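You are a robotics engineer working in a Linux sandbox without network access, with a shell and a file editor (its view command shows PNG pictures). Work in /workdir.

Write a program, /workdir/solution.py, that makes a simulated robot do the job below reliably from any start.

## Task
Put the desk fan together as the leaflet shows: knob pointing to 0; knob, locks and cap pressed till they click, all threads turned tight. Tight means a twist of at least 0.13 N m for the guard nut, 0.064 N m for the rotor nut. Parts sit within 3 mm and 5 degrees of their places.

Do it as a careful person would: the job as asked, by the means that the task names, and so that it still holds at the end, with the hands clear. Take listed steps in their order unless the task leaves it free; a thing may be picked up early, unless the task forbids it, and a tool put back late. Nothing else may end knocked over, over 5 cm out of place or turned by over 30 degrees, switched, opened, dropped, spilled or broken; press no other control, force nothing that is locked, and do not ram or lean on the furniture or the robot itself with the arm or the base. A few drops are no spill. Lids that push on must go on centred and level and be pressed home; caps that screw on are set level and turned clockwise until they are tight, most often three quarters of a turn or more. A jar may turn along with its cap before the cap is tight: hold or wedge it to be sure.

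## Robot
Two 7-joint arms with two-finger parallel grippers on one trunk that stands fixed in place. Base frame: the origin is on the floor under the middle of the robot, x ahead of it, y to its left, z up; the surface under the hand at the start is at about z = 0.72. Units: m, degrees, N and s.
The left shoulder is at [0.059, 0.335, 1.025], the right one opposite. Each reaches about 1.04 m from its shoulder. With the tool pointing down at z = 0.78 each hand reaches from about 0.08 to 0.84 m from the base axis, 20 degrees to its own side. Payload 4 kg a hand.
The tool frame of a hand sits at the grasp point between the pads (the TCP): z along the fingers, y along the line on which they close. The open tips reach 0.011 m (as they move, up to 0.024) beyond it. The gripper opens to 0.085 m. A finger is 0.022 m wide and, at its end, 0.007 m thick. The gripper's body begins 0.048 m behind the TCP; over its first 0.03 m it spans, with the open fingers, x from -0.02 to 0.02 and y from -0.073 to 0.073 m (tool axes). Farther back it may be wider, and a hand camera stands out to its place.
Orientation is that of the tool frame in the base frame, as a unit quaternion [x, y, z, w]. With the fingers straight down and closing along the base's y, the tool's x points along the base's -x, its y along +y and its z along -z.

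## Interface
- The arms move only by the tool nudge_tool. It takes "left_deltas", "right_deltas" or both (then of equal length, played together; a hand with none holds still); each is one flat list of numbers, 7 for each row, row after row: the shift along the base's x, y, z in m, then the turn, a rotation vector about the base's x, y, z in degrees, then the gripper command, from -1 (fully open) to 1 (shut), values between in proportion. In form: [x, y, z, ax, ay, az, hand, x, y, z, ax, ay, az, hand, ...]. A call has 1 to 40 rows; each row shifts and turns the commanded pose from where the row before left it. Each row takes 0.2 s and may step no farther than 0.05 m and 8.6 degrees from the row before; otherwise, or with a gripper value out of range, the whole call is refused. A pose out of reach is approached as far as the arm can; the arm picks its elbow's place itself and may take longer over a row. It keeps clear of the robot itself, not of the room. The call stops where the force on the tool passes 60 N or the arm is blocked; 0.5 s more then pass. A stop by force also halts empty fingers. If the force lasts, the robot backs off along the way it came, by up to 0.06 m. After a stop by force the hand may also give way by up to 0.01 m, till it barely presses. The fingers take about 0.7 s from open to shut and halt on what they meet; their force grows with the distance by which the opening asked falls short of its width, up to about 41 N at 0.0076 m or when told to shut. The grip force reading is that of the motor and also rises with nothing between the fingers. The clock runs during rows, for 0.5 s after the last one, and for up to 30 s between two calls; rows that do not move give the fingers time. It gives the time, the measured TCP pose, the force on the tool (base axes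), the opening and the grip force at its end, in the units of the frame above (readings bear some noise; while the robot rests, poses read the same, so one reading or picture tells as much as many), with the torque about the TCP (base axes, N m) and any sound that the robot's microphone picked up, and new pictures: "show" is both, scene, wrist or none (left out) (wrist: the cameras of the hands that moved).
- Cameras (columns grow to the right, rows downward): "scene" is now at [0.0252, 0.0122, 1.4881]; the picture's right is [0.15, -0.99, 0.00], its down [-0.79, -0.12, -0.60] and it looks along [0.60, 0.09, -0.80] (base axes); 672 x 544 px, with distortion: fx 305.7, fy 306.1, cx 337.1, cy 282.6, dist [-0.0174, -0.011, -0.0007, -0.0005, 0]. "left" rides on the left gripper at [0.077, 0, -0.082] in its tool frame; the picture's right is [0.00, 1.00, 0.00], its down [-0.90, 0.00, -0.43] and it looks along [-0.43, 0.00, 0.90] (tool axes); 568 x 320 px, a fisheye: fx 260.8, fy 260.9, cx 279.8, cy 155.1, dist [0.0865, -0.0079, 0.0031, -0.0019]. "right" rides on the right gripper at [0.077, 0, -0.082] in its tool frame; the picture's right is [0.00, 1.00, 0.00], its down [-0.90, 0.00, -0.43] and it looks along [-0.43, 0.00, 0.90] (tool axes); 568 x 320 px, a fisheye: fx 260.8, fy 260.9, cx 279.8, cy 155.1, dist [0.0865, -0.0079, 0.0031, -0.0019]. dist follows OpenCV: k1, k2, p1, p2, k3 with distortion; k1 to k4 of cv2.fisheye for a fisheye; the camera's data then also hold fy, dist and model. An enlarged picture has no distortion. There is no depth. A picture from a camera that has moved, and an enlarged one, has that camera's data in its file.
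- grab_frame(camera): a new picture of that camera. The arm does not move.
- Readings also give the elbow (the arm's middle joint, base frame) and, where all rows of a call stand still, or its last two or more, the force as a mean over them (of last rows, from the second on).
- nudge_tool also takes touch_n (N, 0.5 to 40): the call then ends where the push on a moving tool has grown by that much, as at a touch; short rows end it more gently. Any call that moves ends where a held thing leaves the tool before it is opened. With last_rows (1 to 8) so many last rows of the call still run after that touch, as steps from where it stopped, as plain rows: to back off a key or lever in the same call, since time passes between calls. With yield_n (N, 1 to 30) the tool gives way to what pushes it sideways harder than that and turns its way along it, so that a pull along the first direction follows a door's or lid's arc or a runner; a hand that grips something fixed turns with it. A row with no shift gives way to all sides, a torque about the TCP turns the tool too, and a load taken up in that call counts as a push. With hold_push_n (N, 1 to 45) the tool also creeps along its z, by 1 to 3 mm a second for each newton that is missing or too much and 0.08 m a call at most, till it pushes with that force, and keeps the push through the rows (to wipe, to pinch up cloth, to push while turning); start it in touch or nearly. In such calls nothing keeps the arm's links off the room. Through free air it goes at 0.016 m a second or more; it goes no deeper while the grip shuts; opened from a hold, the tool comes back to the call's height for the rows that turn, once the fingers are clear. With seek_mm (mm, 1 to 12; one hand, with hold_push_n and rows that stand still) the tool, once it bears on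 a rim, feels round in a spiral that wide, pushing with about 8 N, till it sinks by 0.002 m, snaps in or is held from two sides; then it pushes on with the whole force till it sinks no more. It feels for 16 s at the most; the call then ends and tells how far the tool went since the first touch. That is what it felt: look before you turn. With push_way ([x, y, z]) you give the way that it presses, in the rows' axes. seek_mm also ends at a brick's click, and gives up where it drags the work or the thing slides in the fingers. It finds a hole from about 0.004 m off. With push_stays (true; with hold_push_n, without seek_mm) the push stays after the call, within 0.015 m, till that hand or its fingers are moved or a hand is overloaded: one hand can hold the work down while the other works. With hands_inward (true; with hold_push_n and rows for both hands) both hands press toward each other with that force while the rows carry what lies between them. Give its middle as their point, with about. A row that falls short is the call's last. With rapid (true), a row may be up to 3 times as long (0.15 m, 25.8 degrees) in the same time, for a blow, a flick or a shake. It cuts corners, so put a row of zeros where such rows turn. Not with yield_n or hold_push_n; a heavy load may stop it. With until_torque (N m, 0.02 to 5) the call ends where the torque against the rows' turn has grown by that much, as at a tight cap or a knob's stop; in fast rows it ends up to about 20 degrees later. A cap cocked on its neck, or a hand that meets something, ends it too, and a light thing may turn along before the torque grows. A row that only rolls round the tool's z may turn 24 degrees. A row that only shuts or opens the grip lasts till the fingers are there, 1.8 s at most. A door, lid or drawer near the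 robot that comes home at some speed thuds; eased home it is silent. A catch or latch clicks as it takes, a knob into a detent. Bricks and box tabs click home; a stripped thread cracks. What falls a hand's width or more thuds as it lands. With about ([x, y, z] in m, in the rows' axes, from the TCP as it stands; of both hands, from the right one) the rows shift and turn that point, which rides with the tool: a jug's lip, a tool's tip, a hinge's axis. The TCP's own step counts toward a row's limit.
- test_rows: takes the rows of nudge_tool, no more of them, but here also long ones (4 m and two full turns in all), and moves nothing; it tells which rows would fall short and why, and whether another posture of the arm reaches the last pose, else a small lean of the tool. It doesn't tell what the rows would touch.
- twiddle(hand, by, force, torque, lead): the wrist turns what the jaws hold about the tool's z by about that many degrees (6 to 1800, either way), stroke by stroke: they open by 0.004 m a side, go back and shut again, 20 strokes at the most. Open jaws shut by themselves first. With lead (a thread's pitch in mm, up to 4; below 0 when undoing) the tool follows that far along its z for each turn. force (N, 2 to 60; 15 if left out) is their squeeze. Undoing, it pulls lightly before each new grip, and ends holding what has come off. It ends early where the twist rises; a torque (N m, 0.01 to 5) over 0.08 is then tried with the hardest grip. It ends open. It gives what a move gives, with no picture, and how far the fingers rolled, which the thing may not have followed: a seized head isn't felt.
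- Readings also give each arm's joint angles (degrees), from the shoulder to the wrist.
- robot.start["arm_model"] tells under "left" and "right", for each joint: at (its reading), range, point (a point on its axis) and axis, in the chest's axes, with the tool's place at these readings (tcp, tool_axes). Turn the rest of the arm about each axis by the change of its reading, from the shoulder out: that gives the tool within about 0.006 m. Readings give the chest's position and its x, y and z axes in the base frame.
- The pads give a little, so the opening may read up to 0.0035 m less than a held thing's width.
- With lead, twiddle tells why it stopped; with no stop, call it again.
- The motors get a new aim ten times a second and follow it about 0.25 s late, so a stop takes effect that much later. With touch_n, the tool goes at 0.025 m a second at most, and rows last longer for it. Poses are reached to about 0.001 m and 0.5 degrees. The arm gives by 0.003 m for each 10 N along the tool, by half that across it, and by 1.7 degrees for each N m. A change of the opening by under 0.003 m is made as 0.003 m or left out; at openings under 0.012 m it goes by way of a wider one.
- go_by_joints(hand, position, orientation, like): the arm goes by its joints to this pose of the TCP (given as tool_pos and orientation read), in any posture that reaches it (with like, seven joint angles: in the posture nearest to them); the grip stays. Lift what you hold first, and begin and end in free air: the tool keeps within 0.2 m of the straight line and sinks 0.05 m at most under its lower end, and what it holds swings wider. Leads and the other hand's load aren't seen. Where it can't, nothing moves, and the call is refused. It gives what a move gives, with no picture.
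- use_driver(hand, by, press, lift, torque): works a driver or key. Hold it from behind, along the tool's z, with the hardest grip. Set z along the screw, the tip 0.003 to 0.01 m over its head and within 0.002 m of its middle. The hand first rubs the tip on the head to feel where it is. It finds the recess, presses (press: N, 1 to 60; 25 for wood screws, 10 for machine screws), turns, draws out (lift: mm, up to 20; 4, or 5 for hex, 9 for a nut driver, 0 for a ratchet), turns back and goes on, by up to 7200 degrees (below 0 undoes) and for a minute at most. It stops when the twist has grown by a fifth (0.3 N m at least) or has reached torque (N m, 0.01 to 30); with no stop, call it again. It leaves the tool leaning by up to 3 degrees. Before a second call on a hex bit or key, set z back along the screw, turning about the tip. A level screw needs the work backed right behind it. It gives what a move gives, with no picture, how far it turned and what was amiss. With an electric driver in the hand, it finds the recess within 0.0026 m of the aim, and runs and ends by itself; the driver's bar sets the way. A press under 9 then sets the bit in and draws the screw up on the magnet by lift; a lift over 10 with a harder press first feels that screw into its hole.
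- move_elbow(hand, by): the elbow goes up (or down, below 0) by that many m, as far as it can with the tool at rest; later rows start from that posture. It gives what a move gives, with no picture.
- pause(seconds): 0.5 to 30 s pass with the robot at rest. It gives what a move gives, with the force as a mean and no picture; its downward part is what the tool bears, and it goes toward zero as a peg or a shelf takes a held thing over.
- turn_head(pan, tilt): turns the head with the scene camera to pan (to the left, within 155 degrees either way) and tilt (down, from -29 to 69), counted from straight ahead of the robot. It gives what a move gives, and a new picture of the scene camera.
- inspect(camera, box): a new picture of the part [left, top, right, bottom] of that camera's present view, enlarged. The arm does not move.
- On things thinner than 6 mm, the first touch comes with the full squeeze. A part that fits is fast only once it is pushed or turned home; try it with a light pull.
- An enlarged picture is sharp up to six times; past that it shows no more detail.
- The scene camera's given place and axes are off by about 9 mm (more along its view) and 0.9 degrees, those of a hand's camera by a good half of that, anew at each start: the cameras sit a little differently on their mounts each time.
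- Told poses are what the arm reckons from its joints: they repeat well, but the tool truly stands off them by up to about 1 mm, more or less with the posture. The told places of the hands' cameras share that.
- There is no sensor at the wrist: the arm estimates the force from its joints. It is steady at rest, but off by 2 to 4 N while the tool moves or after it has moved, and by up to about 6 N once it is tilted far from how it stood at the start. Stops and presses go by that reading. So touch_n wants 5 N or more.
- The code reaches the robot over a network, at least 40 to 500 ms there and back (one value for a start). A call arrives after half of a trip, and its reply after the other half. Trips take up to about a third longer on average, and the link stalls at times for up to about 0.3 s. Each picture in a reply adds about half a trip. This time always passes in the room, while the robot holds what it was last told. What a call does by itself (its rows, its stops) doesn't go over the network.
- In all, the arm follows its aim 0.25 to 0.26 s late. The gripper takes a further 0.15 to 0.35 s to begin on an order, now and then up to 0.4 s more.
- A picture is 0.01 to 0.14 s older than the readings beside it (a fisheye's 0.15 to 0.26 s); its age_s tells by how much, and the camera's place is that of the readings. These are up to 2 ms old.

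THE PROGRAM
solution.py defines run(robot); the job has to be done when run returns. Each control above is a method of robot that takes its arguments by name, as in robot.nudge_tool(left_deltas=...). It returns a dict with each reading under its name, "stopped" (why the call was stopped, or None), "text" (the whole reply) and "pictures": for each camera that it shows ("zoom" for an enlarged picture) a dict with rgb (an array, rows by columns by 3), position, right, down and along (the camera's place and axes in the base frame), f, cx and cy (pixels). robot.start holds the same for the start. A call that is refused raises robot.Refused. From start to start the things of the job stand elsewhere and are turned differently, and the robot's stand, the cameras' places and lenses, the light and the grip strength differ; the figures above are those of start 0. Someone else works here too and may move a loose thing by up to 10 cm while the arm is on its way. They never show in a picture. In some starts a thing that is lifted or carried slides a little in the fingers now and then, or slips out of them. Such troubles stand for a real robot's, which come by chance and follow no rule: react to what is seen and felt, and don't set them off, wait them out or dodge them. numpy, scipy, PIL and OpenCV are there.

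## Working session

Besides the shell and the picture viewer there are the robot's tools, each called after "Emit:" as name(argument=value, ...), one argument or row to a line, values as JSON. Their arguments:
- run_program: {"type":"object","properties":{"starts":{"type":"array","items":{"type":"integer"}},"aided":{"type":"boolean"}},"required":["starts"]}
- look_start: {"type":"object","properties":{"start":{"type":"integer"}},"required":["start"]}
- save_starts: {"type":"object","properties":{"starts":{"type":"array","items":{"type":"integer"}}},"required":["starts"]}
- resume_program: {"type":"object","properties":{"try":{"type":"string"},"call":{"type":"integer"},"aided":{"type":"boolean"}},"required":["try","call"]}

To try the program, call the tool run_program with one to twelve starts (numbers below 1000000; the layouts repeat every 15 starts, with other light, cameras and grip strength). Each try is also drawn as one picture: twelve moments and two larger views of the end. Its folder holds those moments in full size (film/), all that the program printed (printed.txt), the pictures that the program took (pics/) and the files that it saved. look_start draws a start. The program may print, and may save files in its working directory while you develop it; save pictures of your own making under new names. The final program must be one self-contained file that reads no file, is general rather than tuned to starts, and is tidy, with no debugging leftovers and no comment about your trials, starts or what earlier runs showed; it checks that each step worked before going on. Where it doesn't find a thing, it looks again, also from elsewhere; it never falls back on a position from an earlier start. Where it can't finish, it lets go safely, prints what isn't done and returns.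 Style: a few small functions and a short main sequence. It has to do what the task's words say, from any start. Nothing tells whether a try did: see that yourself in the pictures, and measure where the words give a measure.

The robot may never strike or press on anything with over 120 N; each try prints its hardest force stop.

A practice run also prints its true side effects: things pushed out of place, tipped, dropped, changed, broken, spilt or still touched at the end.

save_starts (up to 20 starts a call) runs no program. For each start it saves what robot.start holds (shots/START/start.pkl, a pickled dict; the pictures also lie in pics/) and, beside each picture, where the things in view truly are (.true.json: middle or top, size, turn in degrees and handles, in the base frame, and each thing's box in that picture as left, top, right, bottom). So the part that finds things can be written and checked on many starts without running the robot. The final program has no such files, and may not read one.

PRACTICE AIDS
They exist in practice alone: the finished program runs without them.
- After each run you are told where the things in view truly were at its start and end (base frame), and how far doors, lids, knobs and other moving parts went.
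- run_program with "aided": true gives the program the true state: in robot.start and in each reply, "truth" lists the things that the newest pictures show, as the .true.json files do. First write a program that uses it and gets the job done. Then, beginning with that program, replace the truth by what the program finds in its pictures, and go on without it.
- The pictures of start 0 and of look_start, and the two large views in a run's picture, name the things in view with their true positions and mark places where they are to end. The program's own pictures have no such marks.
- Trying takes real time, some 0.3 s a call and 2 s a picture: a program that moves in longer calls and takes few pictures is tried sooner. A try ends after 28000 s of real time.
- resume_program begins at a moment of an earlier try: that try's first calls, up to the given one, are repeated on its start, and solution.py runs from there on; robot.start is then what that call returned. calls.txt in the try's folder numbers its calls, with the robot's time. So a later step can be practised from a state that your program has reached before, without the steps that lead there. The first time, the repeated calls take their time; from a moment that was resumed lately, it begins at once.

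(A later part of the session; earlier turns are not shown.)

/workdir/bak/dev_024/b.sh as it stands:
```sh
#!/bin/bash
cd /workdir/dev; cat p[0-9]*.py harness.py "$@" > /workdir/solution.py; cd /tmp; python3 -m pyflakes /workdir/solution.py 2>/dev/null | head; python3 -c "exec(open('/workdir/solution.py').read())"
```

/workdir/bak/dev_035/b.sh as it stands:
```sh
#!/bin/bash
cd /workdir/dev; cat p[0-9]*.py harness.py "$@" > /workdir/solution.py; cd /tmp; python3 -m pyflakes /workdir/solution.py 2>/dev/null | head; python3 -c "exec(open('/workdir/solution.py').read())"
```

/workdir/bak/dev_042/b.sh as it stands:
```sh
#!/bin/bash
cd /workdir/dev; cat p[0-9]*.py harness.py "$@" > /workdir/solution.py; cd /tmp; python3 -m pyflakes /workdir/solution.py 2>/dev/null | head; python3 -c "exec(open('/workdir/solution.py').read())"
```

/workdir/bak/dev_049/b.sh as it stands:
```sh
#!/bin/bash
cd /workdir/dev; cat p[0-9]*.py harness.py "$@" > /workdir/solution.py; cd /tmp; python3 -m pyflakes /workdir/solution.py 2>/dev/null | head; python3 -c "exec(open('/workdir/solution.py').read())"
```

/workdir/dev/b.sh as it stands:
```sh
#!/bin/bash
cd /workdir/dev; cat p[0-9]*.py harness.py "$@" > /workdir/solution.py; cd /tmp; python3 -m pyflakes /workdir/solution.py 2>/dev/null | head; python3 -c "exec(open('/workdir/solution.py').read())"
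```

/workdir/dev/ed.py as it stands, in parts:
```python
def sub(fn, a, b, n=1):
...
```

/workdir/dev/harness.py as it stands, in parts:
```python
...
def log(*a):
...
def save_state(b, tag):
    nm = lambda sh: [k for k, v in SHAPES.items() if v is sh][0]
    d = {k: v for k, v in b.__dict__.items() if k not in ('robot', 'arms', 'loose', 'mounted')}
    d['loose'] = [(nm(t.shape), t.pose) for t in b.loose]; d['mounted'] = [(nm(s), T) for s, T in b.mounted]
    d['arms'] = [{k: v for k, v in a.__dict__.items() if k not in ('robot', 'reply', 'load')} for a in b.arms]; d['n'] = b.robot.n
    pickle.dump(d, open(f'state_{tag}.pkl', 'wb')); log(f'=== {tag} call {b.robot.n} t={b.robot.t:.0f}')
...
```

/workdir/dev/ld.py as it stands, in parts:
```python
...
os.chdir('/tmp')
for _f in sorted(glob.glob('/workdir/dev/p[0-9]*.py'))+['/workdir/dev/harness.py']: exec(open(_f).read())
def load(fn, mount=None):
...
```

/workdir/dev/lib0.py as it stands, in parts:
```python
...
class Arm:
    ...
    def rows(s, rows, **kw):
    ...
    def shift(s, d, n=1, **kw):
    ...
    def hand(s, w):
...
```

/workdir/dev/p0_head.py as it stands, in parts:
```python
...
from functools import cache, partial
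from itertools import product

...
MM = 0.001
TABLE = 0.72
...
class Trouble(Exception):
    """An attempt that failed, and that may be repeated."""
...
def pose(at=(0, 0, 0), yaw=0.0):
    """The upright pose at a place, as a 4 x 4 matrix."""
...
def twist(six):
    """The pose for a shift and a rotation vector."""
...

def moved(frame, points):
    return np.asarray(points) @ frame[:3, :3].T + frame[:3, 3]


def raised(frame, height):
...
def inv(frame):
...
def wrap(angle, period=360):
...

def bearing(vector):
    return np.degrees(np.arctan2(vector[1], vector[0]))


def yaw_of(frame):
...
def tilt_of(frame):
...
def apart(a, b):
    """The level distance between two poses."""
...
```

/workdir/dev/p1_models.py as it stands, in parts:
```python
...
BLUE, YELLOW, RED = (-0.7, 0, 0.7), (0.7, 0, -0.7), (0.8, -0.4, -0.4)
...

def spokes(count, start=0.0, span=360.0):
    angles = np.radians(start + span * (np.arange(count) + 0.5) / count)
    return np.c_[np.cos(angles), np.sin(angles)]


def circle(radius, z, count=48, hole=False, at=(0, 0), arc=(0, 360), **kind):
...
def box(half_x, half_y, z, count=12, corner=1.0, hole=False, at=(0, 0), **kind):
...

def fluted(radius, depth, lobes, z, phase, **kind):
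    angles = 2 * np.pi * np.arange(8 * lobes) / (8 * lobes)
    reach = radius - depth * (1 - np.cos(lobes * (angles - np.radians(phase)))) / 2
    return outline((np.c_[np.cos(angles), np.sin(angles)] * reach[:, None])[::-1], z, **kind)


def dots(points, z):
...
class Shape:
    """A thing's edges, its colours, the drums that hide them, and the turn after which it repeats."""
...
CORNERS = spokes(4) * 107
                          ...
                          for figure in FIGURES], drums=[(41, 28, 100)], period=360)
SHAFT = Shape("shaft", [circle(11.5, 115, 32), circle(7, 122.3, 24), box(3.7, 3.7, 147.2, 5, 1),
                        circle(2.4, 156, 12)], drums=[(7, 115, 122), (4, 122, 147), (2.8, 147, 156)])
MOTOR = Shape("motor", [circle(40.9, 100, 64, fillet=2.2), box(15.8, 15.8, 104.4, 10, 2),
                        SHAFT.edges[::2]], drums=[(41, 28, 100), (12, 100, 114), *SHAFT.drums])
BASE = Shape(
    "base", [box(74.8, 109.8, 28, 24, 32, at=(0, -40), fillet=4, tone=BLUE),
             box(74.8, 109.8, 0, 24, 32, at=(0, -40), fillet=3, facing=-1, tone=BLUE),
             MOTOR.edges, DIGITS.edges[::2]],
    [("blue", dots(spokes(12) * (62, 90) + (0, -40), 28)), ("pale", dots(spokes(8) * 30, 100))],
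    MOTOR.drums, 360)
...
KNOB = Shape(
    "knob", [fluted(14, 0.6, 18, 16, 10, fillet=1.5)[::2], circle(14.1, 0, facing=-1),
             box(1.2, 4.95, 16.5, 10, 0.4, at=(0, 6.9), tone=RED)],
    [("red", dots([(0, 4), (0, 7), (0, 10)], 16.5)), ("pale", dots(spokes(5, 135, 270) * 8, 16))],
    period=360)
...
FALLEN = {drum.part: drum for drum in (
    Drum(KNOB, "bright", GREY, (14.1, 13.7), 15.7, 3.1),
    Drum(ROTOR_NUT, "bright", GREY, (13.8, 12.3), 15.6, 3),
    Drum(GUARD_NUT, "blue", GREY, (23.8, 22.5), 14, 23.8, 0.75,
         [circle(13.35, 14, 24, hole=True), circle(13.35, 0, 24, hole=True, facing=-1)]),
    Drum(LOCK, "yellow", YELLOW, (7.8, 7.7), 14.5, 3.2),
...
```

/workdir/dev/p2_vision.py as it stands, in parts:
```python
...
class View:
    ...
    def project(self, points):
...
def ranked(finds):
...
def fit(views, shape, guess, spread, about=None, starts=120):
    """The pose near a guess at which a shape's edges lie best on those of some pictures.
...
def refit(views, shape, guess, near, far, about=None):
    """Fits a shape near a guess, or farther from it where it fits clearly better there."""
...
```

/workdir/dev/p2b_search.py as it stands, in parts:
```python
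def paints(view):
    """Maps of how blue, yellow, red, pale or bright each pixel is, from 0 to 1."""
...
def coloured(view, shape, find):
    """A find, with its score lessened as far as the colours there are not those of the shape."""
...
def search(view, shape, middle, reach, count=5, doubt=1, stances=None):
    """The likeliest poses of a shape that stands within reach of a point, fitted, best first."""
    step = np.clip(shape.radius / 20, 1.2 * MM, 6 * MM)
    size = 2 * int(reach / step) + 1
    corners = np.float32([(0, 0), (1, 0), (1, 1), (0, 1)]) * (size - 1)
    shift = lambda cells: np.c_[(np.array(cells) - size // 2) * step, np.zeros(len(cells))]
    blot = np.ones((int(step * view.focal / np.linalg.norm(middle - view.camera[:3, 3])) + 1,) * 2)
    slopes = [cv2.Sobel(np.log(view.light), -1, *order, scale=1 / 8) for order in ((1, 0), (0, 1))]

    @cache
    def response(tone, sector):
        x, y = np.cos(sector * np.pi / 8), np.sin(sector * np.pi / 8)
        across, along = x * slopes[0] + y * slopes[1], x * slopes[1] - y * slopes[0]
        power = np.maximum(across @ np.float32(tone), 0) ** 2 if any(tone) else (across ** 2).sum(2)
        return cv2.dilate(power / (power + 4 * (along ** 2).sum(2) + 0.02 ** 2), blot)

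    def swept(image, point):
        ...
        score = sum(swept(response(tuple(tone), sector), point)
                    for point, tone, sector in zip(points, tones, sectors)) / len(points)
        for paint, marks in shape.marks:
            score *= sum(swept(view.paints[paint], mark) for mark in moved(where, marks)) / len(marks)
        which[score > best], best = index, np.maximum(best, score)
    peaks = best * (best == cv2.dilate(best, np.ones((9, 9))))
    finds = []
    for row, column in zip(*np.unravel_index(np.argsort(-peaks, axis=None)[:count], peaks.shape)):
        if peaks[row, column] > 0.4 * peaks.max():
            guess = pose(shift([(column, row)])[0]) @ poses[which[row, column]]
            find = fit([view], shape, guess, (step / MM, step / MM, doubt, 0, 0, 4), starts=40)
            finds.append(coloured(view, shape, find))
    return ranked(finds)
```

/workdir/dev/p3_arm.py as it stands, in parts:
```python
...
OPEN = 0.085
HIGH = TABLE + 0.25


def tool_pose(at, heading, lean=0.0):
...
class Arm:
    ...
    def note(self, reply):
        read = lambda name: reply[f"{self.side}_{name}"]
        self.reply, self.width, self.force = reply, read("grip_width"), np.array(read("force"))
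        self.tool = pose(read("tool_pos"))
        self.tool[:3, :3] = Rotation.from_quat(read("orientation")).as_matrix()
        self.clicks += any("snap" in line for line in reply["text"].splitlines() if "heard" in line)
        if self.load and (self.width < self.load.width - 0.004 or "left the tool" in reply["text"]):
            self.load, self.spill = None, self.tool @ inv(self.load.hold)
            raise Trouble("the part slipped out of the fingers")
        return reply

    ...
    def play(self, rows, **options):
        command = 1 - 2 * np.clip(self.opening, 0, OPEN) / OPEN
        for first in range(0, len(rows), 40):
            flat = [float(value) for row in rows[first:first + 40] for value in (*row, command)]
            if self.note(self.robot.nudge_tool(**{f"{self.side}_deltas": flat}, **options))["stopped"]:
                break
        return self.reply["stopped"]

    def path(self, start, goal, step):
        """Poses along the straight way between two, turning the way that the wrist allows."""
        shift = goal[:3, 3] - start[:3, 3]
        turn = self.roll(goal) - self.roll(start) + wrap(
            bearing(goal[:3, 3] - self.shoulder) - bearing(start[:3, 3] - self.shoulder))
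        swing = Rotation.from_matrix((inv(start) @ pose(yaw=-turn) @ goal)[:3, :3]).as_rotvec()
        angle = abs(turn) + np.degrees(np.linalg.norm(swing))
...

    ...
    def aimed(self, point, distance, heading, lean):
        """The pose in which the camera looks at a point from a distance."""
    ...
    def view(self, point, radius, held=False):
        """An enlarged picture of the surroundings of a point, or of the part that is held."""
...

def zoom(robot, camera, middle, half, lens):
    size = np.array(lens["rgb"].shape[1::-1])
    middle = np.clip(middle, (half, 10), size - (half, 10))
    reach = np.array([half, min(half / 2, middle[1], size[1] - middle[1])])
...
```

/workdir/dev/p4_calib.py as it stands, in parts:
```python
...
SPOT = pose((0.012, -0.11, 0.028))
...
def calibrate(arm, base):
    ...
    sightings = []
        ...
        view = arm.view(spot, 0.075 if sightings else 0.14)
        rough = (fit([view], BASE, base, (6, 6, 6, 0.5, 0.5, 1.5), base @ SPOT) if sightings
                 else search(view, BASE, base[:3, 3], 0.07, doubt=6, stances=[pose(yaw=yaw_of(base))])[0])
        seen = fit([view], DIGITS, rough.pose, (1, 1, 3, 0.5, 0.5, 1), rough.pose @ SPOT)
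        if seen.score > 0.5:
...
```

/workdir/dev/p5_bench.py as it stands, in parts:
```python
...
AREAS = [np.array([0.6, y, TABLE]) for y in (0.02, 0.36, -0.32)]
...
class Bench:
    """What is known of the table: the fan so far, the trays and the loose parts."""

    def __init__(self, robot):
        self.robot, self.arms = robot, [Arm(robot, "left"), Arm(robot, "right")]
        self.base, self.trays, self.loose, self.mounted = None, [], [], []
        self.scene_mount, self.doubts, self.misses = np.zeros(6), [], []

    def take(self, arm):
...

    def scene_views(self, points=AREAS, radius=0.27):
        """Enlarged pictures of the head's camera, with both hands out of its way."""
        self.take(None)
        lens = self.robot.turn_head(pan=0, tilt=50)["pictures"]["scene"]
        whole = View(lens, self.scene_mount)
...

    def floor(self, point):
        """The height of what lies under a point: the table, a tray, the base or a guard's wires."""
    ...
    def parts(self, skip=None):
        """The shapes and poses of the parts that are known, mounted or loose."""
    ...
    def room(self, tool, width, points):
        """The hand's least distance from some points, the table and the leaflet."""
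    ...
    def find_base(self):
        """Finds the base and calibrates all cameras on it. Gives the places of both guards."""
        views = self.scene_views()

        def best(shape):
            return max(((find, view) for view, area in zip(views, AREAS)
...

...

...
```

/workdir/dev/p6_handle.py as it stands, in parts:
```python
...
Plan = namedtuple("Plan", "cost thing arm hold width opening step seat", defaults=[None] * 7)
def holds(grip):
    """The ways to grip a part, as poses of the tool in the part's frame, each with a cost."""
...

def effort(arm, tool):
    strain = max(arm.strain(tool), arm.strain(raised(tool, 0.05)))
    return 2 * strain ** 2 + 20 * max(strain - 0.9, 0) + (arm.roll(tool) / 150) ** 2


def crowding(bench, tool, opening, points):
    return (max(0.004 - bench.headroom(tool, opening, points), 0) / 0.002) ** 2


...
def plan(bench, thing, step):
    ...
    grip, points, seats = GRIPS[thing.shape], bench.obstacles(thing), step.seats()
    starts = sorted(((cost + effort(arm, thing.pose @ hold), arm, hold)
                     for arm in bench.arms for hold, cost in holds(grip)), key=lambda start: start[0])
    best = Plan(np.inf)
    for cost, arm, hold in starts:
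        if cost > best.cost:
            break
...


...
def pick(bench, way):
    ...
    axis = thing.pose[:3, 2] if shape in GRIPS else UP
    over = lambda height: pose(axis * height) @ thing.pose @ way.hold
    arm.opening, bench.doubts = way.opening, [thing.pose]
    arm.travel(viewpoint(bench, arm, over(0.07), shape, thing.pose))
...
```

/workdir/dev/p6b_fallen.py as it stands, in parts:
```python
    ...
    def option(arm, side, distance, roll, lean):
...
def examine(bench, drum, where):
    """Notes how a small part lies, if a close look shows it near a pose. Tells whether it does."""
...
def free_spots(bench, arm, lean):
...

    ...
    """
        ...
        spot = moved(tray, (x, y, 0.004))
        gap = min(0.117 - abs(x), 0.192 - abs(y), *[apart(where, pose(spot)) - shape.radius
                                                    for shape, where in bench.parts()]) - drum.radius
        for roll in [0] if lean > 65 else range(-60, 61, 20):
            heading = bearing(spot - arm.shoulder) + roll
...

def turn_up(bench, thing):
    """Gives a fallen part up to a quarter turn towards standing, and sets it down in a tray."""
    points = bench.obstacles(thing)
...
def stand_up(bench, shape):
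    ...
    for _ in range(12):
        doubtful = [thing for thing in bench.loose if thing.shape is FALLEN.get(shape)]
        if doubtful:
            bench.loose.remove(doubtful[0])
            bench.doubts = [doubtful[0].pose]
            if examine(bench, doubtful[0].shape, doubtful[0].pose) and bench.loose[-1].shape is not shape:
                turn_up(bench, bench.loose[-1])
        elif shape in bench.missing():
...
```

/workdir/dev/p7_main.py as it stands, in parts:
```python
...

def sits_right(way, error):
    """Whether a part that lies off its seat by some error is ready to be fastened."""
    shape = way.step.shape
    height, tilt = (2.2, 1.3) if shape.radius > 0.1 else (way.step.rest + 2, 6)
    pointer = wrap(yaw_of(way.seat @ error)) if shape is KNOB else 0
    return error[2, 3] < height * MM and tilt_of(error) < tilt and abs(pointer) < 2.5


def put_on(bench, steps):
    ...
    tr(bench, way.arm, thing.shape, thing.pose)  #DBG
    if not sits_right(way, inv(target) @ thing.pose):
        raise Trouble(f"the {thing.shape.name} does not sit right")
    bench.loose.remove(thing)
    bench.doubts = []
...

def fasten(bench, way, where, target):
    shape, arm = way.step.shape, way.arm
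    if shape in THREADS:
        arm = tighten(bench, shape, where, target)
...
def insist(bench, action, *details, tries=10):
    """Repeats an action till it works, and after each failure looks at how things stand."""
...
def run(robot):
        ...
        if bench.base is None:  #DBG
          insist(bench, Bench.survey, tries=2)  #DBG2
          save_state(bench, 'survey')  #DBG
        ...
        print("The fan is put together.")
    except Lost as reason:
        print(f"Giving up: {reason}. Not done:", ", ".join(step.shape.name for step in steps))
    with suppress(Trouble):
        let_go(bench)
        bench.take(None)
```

Emit:
resume_program(
  try="049_start325",
  call=95,
)

```text
start 325: the program ran to its end; ended at 389 s after 103 calls; force stops 0; side effects: none; picture: runs/051_start325/film.png
truly, at the start (base frame, m): desk fan base middle [0.607, -0.009, 0.798], turned 94.0 degrees; rear fan guard middle [0.552, 0.22, 0.753], turned -90.0 degrees; fan rotor middle [0.75, 0.255, 0.737], turned -45.0 degrees; front fan guard middle [0.562, -0.322, 0.748], turned -92.0 degrees; speed knob middle [0.785, -0.316, 0.732], turned -119.0 degrees; guard nut middle [0.705, 0.132, 0.731], turned -90.0 degrees; rotor nut middle [0.78, 0.132, 0.732], turned -90.0 degrees; guard lock middle [0.691, -0.268, 0.731], turned 169.0 degrees; guard lock middle [0.723, -0.316, 0.731], turned 123.0 degrees; guard lock middle [0.731, -0.245, 0.731], turned -96.0 degrees; guard lock middle [0.695, -0.426, 0.731], turned -122.0 degrees; centre cap middle [0.788, -0.413, 0.73], turned 51.0 degrees; rotor draining tray middle [0.64, 0.22, 0.726], turned -90.0 degrees; guard draining tray middle [0.65, -0.325, 0.726], turned -92.0 degrees
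truly, at the end (base frame, m): desk fan base middle [0.607, -0.009, 0.798], turned 94.0 degrees; rear fan guard middle [0.552, 0.22, 0.753], turned -90.0 degrees; fan rotor middle [0.75, 0.255, 0.737], turned -45.0 degrees; front fan guard middle [0.562, -0.322, 0.748], turned -92.0 degrees; speed knob middle [0.689, -0.003, 0.757], turned 94.0 degrees; guard nut middle [0.705, 0.132, 0.731], turned -90.0 degrees; rotor nut middle [0.78, 0.132, 0.732], turned -90.0 degrees; guard lock middle [0.691, -0.268, 0.731], turned 169.0 degrees; guard lock middle [0.723, -0.316, 0.731], turned 123.0 degrees; guard lock middle [0.731, -0.245, 0.731], turned -96.0 degrees; guard lock middle [0.695, -0.426, 0.731], turned -122.0 degrees; centre cap middle [0.788, -0.413, 0.73], turned 51.0 degrees; rotor draining tray middle [0.64, 0.22, 0.726], turned -90.0 degrees; guard draining tray middle [0.65, -0.325, 0.726], turned -92.0 degrees
truly, parts that move: right orange cabinet door turns from 0 (shut) to 150 (open) degrees: 0 at the start, 0 to 0 on the way, 0 at the end
mounted s0
```

Emit:
resume_program(
  try="048_start318",
  call=234,
)

```text
start 318: the program ran to its end; ended at 827 s after 120 calls; force stops 0; side effects: none; picture: runs/052_start318/film.png
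truly, at the start (base frame, m): desk fan base middle [0.603, 0.0, 0.798], turned 77.0 degrees; rear fan guard middle [0.493, 0.237, 0.753], turned -89.0 degrees; fan rotor middle [0.69, 0.277, 0.737], turned -44.0 degrees; front fan guard middle [0.502, -0.27, 0.748], turned -90.0 degrees; speed knob middle [0.728, -0.194, 0.732], turned -113.0 degrees; guard nut middle [0.648, 0.153, 0.731], turned -89.0 degrees; rotor nut middle [0.723, 0.154, 0.732], turned -89.0 degrees; guard lock middle [0.676, -0.285, 0.731], turned 146.0 degrees; guard lock middle [0.627, -0.246, 0.731], turned -69.0 degrees; guard lock middle [0.629, -0.315, 0.731], turned 8.0 degrees; guard lock middle [0.661, -0.409, 0.727], turned 107.0 degrees; centre cap middle [0.725, -0.31, 0.73], turned -90.0 degrees; rotor draining tray middle [0.581, 0.239, 0.726], turned -89.0 degrees; guard draining tray middle [0.59, -0.27, 0.726], turned -90.0 degrees
truly, at the end (base frame, m): desk fan base middle [0.602, 0.001, 0.798], turned 77.0 degrees; rear fan guard middle [0.563, 0.01, 0.849], turned -102.0 degrees; fan rotor middle [0.689, 0.277, 0.737], turned -44.0 degrees; front fan guard middle [0.502, -0.27, 0.748], turned -90.0 degrees; speed knob middle [0.682, -0.018, 0.757], turned 77.0 degrees; guard nut middle [0.563, 0.01, 0.832], turned 11.0 degrees; rotor nut middle [0.721, 0.155, 0.732], turned -89.0 degrees; guard lock middle [0.676, -0.285, 0.731], turned 146.0 degrees; guard lock middle [0.627, -0.246, 0.731], turned -69.0 degrees; guard lock middle [0.629, -0.315, 0.731], turned 8.0 degrees; guard lock middle [0.661, -0.409, 0.727], turned 107.0 degrees; centre cap middle [0.725, -0.31, 0.73], turned -90.0 degrees; rotor draining tray middle [0.58, 0.24, 0.726], turned -89.0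 degrees; guard draining tray middle [0.59, -0.27, 0.726], turned -90.0 degrees; cabinet top panel middle [0.484, -0.815, 0.74], turned -94.0 degrees
truly, parts that move: right pink door pivot pin slides from 0 (shut) to 8 (open) mm: -0 at the start, -0 to -0 on the way, -0 at the end
mounted s2
```

```bash
cd /workdir/dev; cat > fin.py <<'EOF'
import glob, re, sys
out = []
for fn in sorted(glob.glob('/workdir/dev/p[0-9]*.py')):
    lines = []
    for l in open(fn).read().strip('\n').split('\n'):
        if l.endswith('#DBG2'): l = l[2:-5].rstrip()
        elif '#DBG3 ' in l: l = l.replace('#DBG3 ', '')
        elif l.endswith('#DBG'): continue
        lines.append(l)
    out.append('\n'.join(lines))
open(sys.argv[1], 'w').write('\n\n\n'.join(out) + '\n')
EOF
python3 fin.py /tmp/final.py; cd /tmp; python3 -m pyflakes final.py; wc final.py; awk 'length>100{print FILENAME":"NR": "length": "$0}' final.py; python3 - <<'EOF'
import ast, re
s=open('/tmp/final.py').read(); t=ast.parse(s)
names=[n.name for n in ast.walk(t) if isinstance(n,(ast.FunctionDef,ast.ClassDef))]+[x.id for n in t.body if isinstance(n,ast.Assign) for tg in n.targets for x in ast.walk(tg) if isinstance(x,ast.Name)]
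print([n for n in names if len(re.findall(r'\b'+n+r'\b',s))<2])
print(sorted([(n.end_lineno-n.lineno+1,n.name) for n in ast.walk(t) if isinstance(n,ast.FunctionDef)])[-14:])
EOF
```

```text
 1556  9485 74493 final.py
final.py:150: 102:     """A thing's edges, its colours, the drums that hide them, and the turn after which it repeats."""
final.py:160: 104:         self.stances = [pose(yaw=yaw) for yaw in range(0, period or 1, 6 if self.radius > 0.03 else 10)]
final.py:162: 106:                                                      for radius, *ends in (*drums, *wires) for z in ends])
final.py:211: 101:                         circle(2.4, 156, 12)], drums=[(7, 115, 122), (4, 122, 147), (2.8, 147, 156)])
final.py:233: 103:                     *[circle(9.3, 5.2, 20, at=at, arc=(bearing(at) - 110, 220), tone=BLUE, fillet=0.01)
final.py:254: 101:                       circle(7.8, 0, facing=-1, tone=YELLOW)], [("yellow", dots(spokes(4) * 4, 15))])
final.py:395: 102:         span = share * np.linalg.norm(spread * [1, 1, 0.7, *[shape.radius / 2] * 3]) * 0.7 + 2 * grain
final.py:461: 104:     return min(votes[ways @ way > 0.92].sum() / max((ways @ way > 0.92).sum(), 1) for way in spokes(16))
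final.py:481: 101:         warp = cv2.getPerspectiveTransform(corners, np.float32(view.project(point + shift(corners))))
final.py:493: 102:             score *= sum(swept(view.paints[paint], mark) for mark in moved(where, marks)) / len(marks)
final.py:599: 103:             if self.note(self.robot.nudge_tool(**{f"{self.side}_deltas": flat}, **options))["stopped"]:
final.py:617: 102:         rows = [[*(b - a)[:3, 3], *Rotation.from_matrix((b @ inv(a))[:3, :3]).as_rotvec(degrees=True)]
final.py:633: 105:         up, over = ([raised(end, height - end[2, 3])] * bool(end[2, 3] < height - 0.005) for end in ends)
final.py:651: 103:                     hand=self.side, position=aside[:3, 3].tolist(), like=[-10, 10, -25, 100, 5, 70, 0],
final.py:713: 104:                      np.ravel([[*error[:3, 3] / (0.4 * MM), yaw_of(error) / 0.15] for error in errors])]
final.py:727: 105:         goal = arm.aimed(spot, distance, bearing(spot - arm.shoulder) + roll, lean) @ pose((0, aside, 0))
final.py:735: 106:                  else search(view, BASE, base[:3, 3], 0.07, doubt=6, stances=[pose(yaw=yaw_of(base))])[0])
final.py:841: 101:             where = pose((middle - eye) * (self.floor(middle) - low) / (middle - eye)[2]) @ find.pose
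final.py:868: 101:         seen = ranked(fit([view], shape, seen.pose @ pose(yaw=turn), (1, 1, 0.5, 0, 0, 2), starts=12)
final.py:972: 102:                      for arm in bench.arms for hold, cost in holds(grip)), key=lambda start: start[0])
final.py:1233: 102:         where, score = coloured(view, shape, refit([view], shape, find.pose, (1, 1, 1, 0, 0, 3), far))
final.py:1244: 105:         steep, flat = (pose(yaw=yaw_of(side) + span * (way - 0.5)) @ twist([0, 0, 0, 0, most * slope, 0])
final.py:1404: 101:                                                     for shape, where in bench.parts()]) - drum.radius
final.py:1444: 106:             if examine(bench, doubtful[0].shape, doubtful[0].pose) and bench.loose[-1].shape is not shape:
['run']
[(18, 'propped'), (18, 'turn_up'), (21, 'edge_candidates'), (21, 'plan'), (22, 'peer'), (23, 'free_spots'), (24, 'calibrate'), (24, 'examine'), (25, 'tighten'), (29, 'fit'), (29, 'pinches'), (31, 'pick'), (31, 'press'), (39, 'search')]
python3.13: No module named pyflakes
```

```bash
cd /workdir/dev; python3 - <<'EOF'
import re
exec(open('ed.py').read())
# ---- renames
for f in ['p0_head.py','p1_models.py','p5_bench.py','p6b_fallen.py','p7_main.py']:
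    s=open(f).read(); s=re.sub(r'(?<![\w.])at\(', 'pose_mm(', s); open(f,'w').write(s)
for f in ['p2_vision.py','p2b_search.py','p5_bench.py','p6b_fallen.py','harness.py']:
    s=open(f).read(); s=re.sub(r'\bstarts\b(?!with)', 'tries', s); open(f,'w').write(s)
# ---- head
f='p0_head.py'
sub(f,'from itertools import product','from itertools import cycle, product')
sub(f,'''def moved(frame, points):
''','''def moved(frame, points):
    """Points of a frame, in the frame that holds it."""
''')
sub(f,'''def bearing(vector):
''','''def bearing(vector):
    """The direction of a vector, seen from above."""
''')
# ---- models
f='p1_models.py'
sub(f,'''    """A thing's edges, its colours, the drums that hide them, and the turn after which it repeats."""
''','''    """A thing's edges and colour marks, the drums that hide them, and its period of turn."""
''')
sub(f,'''        self.stances = [pose(yaw=yaw) for yaw in range(0, period or 1, 6 if self.radius > 0.03 else 10)]
        self.hull = np.vstack([self.edges[:, :3]] + [dots(spokes(8 + int(radius)) * radius, z)
                                                     for radius, *ends in (*drums, *wires) for z in ends])
''','''        every = 6 if self.radius > 0.03 else 10
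        self.stances = [pose(yaw=yaw) for yaw in range(0, period or 1, every)]
        rings = [dots(spokes(8 + int(radius)) * radius, z)
                 for radius, *heights in (*drums, *wires) for z in heights]
        self.hull = np.vstack([self.edges[:, :3], *rings])
''')
sub(f,'''SHAFT = Shape("shaft", [circle(11.5, 115, 32), circle(7, 122.3, 24), box(3.7, 3.7, 147.2, 5, 1),
                        circle(2.4, 156, 12)], drums=[(7, 115, 122), (4, 122, 147), (2.8, 147, 156)])
''','''SHAFT = Shape(
    "shaft", [circle(11.5, 115, 32), circle(7, 122.3, 24), box(3.7, 3.7, 147.2, 5, 1),
              circle(2.4, 156, 12)], drums=[(7, 115, 122), (4, 122, 147), (2.8, 147, 156)])
''')
sub(f,'''                    *[circle(9.3, 5.2, 20, at=at, arc=(bearing(at) - 110, 220), tone=BLUE, fillet=0.01)
                      for at in CORNERS]],
''','''                    *[circle(9.3, 5.2, 20, at=at, arc=(bearing(at) - 110, 220), tone=BLUE,
                             fillet=0.01) for at in CORNERS]],
''')
sub(f,'''                      circle(7.8, 0, facing=-1, tone=YELLOW)], [("yellow", dots(spokes(4) * 4, 15))])
''','''                      circle(7.8, 0, facing=-1, tone=YELLOW)],
             [("yellow", dots(spokes(4) * 4, 15))])
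''')
sub(f,'''def spokes(count, start=0.0, span=360.0):
''','''def spokes(count, start=0.0, span=360.0):
    """Unit vectors, spread evenly over an arc."""
''')
sub(f,'''def fluted(radius, depth, lobes, z, phase, **kind):
''','''def fluted(radius, depth, lobes, z, phase, **kind):
    """The wavy rim of a thing that is made to be turned by hand."""
''')
# ---- vision
f='p2_vision.py'
sub(f,'''    for share, count in ((1, tries), (0.25, tries // 4), (0, 1)):
        span = share * np.linalg.norm(spread * [1, 1, 0.7, *[shape.radius / 2] * 3]) * 0.7 + 2 * grain
''','''    play = np.linalg.norm(spread * [1, 1, 0.7, *[shape.radius / 2] * 3]) * 0.7
    for share, count in ((1, tries), (0.25, tries // 4), (0, 1)):
        span = share * play + 2 * grain
''')
f='p2b_search.py'
sub(f,'''    return min(votes[ways @ way > 0.92].sum() / max((ways @ way > 0.92).sum(), 1) for way in spokes(16))
''','''    stretches = spokes(16) @ ways.T > 0.92
    return (stretches @ votes / np.maximum(stretches.sum(1), 1)).min()
''')
sub(f,'''        warp = cv2.getPerspectiveTransform(corners, np.float32(view.project(point + shift(corners))))
''','''        pixels = np.float32(view.project(point + shift(corners)))
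        warp = cv2.getPerspectiveTransform(corners, pixels)
''')
sub(f,'''            score *= sum(swept(view.paints[paint], mark) for mark in moved(where, marks)) / len(marks)
''','''            score *= np.mean([swept(view.paints[paint], mark) for mark in moved(where, marks)], 0)
''')
sub(f,'''        if peaks[row, column] > 0.4 * peaks.max():
''','''        if peaks[row, column] > 0.4 * peaks.max() or not finds:
''')
sub(f,'''    shift = lambda cells: np.c_[(np.array(cells) - size // 2) * step, np.zeros(len(cells))]
''','')
sub(f,'''    @cache
    def response(''','''    def shift(cells):
        return np.c_[(np.array(cells) - size // 2) * step, np.zeros(len(cells))]

    @cache
    def response(''')
# ---- arm
f='p3_arm.py'
sub(f,'''        read = lambda name: reply[f"{self.side}_{name}"]
        self.reply, self.width, self.force = reply, read("grip_width"), np.array(read("force"))
        self.tool = pose(read("tool_pos"))
        self.tool[:3, :3] = Rotation.from_quat(read("orientation")).as_matrix()
''','''        """Takes in the readings of a reply, and notices a click or a part that has slipped."""
        place, turn, force, self.width = (reply[f"{self.side}_{name}"] for name in (
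            "tool_pos", "orientation", "force", "grip_width"))
        self.tool, self.force = pose(place), np.array(force)
        self.tool[:3, :3] = Rotation.from_quat(turn).as_matrix()
''')
sub(f,'''        command = 1 - 2 * np.clip(self.opening, 0, OPEN) / OPEN
        for first in range(0, len(rows), 40):
            flat = [float(value) for row in rows[first:first + 40] for value in (*row, command)]
            if self.note(self.robot.nudge_tool(**{f"{self.side}_deltas": flat}, **options))["stopped"]:
                break
        return self.reply["stopped"]
''','''        """Runs rows of shifts and turns. Tells why they were stopped, if they were."""
        command = 1 - 2 * np.clip(self.opening, 0, OPEN) / OPEN
        for first in range(0, len(rows), 40):
            flat = [float(value) for row in rows[first:first + 40] for value in (*row, command)]
            reply = self.note(self.robot.nudge_tool(**{f"{self.side}_deltas": flat}, **options))
            if reply["stopped"]:
                return reply["stopped"]
        return None
''')
sub(f,'''        rows = [[*(b - a)[:3, 3], *Rotation.from_matrix((b @ inv(a))[:3, :3]).as_rotvec(degrees=True)]
                for a, b in zip(path, path[1:])]
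''','''        rows = [[*(b - a)[:3, 3], *np.degrees(turn_of(b @ inv(a)))] for a, b in zip(path, path[1:])]
''')
sub(f,"swing = Rotation.from_matrix((inv(start) @ pose(yaw=-turn) @ goal)[:3, :3]).as_rotvec()","swing = turn_of(inv(start) @ pose(yaw=-turn) @ goal)")
sub('p0_head.py','''def moved(frame''','''def turn_of(frame):
    return Rotation.from_matrix(frame[:3, :3]).as_rotvec()


def moved(frame''')
sub(f,'''        up, over = ([raised(end, height - end[2, 3])] * bool(end[2, 3] < height - 0.005) for end in ends)
''','''        up, over = ([raised(end, height - end[2, 3])] if end[2, 3] < height - 0.005 else []
                    for end in ends)
''')
sub(f,'''                    hand=self.side, position=aside[:3, 3].tolist(), like=[-10, 10, -25, 100, 5, 70, 0],
''','''                    hand=self.side, position=aside[:3, 3].tolist(), like=EASY_JOINTS,
''')
sub(f,'''HIGH = TABLE + 0.25
''','''HIGH = TABLE + 0.25
EASY_JOINTS = [-10, 10, -25, 100, 5, 70, 0]
''')
sub(f,'''def zoom(robot, camera, middle, half, lens):
''','''def zoom(robot, camera, middle, half, lens):
    """An enlarged picture of the surroundings of a pixel."""
''')
# ---- calibration
f='p4_calib.py'
sub(f,'''                     np.ravel([[*error[:3, 3] / (0.4 * MM), yaw_of(error) / 0.15] for error in errors])]
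''','''                     np.ravel([[*off[:3, 3] / (0.4 * MM), yaw_of(off) / 0.15] for off in errors])]
''')
sub(f,'''        goal = arm.aimed(spot, distance, bearing(spot - arm.shoulder) + roll, lean) @ pose((0, aside, 0))
        goal = raised(goal, max(TABLE + 0.19 - goal[2, 3], 0))
''','''        goal = arm.aimed(spot, distance, bearing(spot - arm.shoulder) + roll, lean)
        goal = raised(goal, max(TABLE + 0.19 - goal[2, 3], 0)) @ pose((0, aside, 0))
''')
sub(f,'''        rough = (fit([view], BASE, base, (6, 6, 6, 0.5, 0.5, 1.5), base @ SPOT) if sightings
                 else search(view, BASE, base[:3, 3], 0.07, doubt=6, stances=[pose(yaw=yaw_of(base))])[0])
''','''        if sightings:
            rough = fit([view], BASE, base, (6, 6, 6, 0.5, 0.5, 1.5), base @ SPOT)
        else:
            rough = search(view, BASE, base[:3, 3], 0.07, 5, 6, [pose(yaw=yaw_of(base))])[0]
''')
# ---- bench
f='p5_bench.py'
sub(f,'''            where = pose((middle - eye) * (self.floor(middle) - low) / (middle - eye)[2]) @ find.pose
''','''            ray = middle - eye
            where = pose(ray * (self.floor(middle) - low) / ray[2]) @ find.pose
''')
sub(f,'''        seen = ranked(fit([view], shape, seen.pose @ pose(yaw=turn), (1, 1, 0.5, 0, 0, 2), tries=12)
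''','''        seen = ranked(fit([view], shape, seen.pose @ pose(yaw=turn), (1, 1, 0.5, 0, 0, 2), tries=12)
''')
sub(f,'''        self.scene_mount, self.doubts, self.misses = np.zeros(6), [], []
''','''        self.scene_mount, self.pans = np.zeros(6), cycle((0, 15, -15))
        self.doubts, self.misses = [], []
''')
sub(f,'''    """What is known of the table: the fan so far, the trays and the loose parts."""
''','''    """What is known of the table: the fan so far, the trays and the loose parts.

    It also notes where a part was when something went wrong, and the grips that have failed.
    """
''')
sub(f,"def scene_views(self, points=AREAS, radius=0.27):","def scene_views(self, points=AREAS, radius=0.27, pan=0):")
sub(f,"turn_head(pan=0, tilt=50)","turn_head(pan=pan, tilt=50)")
sub(f,'''        views = self.scene_views()

        def best''','''        views = self.scene_views(pan=next(self.pans))

        def best''')
# ---- handling
f='p6_handle.py'
sub(f,'''    starts = sorted(((cost + effort(arm, thing.pose @ hold), arm, hold)
                     for arm in bench.arms for hold, cost in holds(grip)), key=lambda start: start[0])
    best = Plan(np.inf)
    for cost, arm, hold in starts:
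''','''    picks = [(cost + effort(arm, thing.pose @ hold), arm, hold)
             for arm in bench.arms for hold, cost in holds(grip)]
    best = Plan(np.inf)
    for cost, arm, hold in sorted(picks, key=lambda option: option[0]):
''')
sub(f,'''def effort(arm, tool):
''','''def effort(arm, tool):
    """The cost of a pose that is hard for an arm."""
''')
sub(f,'''def crowding(bench, tool, opening, points):
''','''def crowding(bench, tool, opening, points):
    """The cost of a pose that leaves the hand little room."""
''')
sub(f,'''    over = lambda height: pose(axis * height) @ thing.pose @ way.hold
    arm.opening''','''
    def over(height):
        return pose(axis * height) @ thing.pose @ way.hold

    arm.opening''')
# ---- fallen
f='p6b_fallen.py'
sub(f,'''        where, score = coloured(view, shape, refit([view], shape, find.pose, (1, 1, 1, 0, 0, 3), far))
''','''        find = refit([view], shape, find.pose, (1, 1, 1, 0, 0, 3), far)
        where, score = coloured(view, shape, find)
''')
sub(f,'''        steep, flat = (pose(yaw=yaw_of(side) + span * (way - 0.5)) @ twist([0, 0, 0, 0, most * slope, 0])
                       @ pose(yaw=90 * yaw) for span, most in ((100, 1.3), (360, 0.55)))
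''','''        steep, flat = (pose(yaw=yaw_of(side) + span * (way - 0.5))
                       @ twist([0, 0, 0, 0, most * slope, 0]) @ pose(yaw=90 * yaw)
                       for span, most in ((100, 1.3), (360, 0.55)))
''')
sub(f,'''        gap = min(0.117 - abs(x), 0.192 - abs(y), *[apart(where, pose(spot)) - shape.radius
                                                    for shape, where in bench.parts()]) - drum.radius
''','''        gaps = [apart(where, pose(spot)) - shape.radius for shape, where in bench.parts()]
        gap = min(0.117 - abs(x), 0.192 - abs(y), *gaps) - drum.radius
''')
sub(f,'''        doubtful = [thing for thing in bench.loose if thing.shape is FALLEN.get(shape)]
        if doubtful:
            bench.loose.remove(doubtful[0])
            bench.doubts = [doubtful[0].pose]
            if examine(bench, doubtful[0].shape, doubtful[0].pose) and bench.loose[-1].shape is not shape:
''','''        fallen = next((thing for thing in bench.loose if thing.shape is FALLEN.get(shape)), None)
        if fallen:
            bench.loose.remove(fallen)
            bench.doubts = [fallen.pose]
            if examine(bench, fallen.shape, fallen.pose) and bench.loose[-1].shape is not shape:
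''')
sub(f,'''def turn_up(bench, thing):
    """Gives a fallen part up to a quarter turn towards standing, and sets it down in a tray."""''','''def turn_up(bench, thing):
    """Turns a fallen part some way towards standing, and sets it down in a tray."""''')
# ---- main
f='p7_main.py'
sub(f,'''def sits_right(way, error):
    """Whether a part that lies off its seat by some error is ready to be fastened."""
    shape = way.step.shape
    height, tilt = (2.2, 1.3) if shape.radius > 0.1 else (way.step.rest + 2, 6)
    pointer = wrap(yaw_of(way.seat @ error)) if shape is KNOB else 0
    return error[2, 3] < height * MM and tilt_of(error) < tilt and abs(pointer) < 2.5
''','''def check_seat(way, error):
    """Trouble, unless a part that lies off its seat by some error is ready to be fastened."""
    shape = way.step.shape
    height, tilt = (2.2, 1.3) if shape.radius > 0.1 else (way.step.rest + 2, 6)
    if error[2, 3] > height * MM or tilt_of(error) > tilt:
        raise Trouble(f"the {shape.name} does not sit right")
    if shape is KNOB and abs(wrap(yaw_of(way.seat @ error))) > 2.5:
        raise Trouble("the knob has yet to be turned to 0")
''')
sub(f,'''    if not sits_right(way, inv(target) @ thing.pose):
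        raise Trouble(f"the {thing.shape.name} does not sit right")
''','''    check_seat(way, inv(target) @ thing.pose)
''')
sub(f,'''def fasten(bench, way, where, target):
''','''def fasten(bench, way, where, target):
    """Tightens or presses a part that is on its seat, as it needs, and looks at the fan."""
''')
sub(f,"insist(bench, Bench.survey, tries=2)","insist(bench, Bench.survey, tries=3)")
sub(f,'''    except Lost as reason:
        print(f"Giving up: {reason}. Not done:", ", ".join(step.shape.name for step in steps))
    with suppress(Trouble):
''','''    except Exception as reason:
        log(__import__('traceback').format_exc())  #DBG
        print(f"Giving up: {reason}. Not done:", ", ".join(step.shape.name for step in steps))
    with suppress(Trouble, robot.Refused):
''')
sub('harness.py',"if k not in ('robot', 'arms', 'loose', 'mounted')}","if k not in ('robot', 'arms', 'loose', 'mounted', 'pans')}")
EOF
grep -n "\.reply" p*.py e_way.py harness.py | cut -c1-140; grep -n "tries" harness.py | cut -c1-160; python3 fin.py /tmp/final.py; awk 'length>100{print NR": "length": "$0}' /tmp/final.py; tail -32 /tmp/final.py
```

```text
54:def fit(views, shape, guess, spread, about=None, tries=120):
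55:    f = _fit(views, shape, guess, spread, about, tries)
56:    if not QUIET[0] and tries == 120 and SPY:
            bench.doubts, arm.spill = [arm.spill, *bench.doubts], None
    if bench.trays:
        bench.find_fan(bench.nearest(bench.base[:3, 3]))


def insist(bench, action, *details, tries=10):
    """Repeats an action till it works, and after each failure looks at how things stand."""
    for attempt in range(tries):
        try:
            if attempt:
                let_go(bench)
                look_again(bench)
            return action(bench, *details)
        except (Trouble, bench.robot.Refused) as trouble:
            print(f"Trying again: {trouble}.")
    raise Lost("it failed too often")


def run(robot):
    bench, steps = Bench(robot), list(STEPS)
    try:
        insist(bench, Bench.survey, tries=3)
        while steps:
            way, *poses = insist(bench, put_on, [s for s in steps if s.shape is steps[0].shape])
            insist(bench, fasten, way, *poses, tries=3)
            steps.remove(way.step)
        print("The fan is put together.")
    except Exception as reason:
        print(f"Giving up: {reason}. Not done:", ", ".join(step.shape.name for step in steps))
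    with suppress(Trouble, robot.Refused):
        let_go(bench)
        bench.take(None)
```

```bash
cd /workdir/dev; ./b.sh
```

```text
(no output)
```

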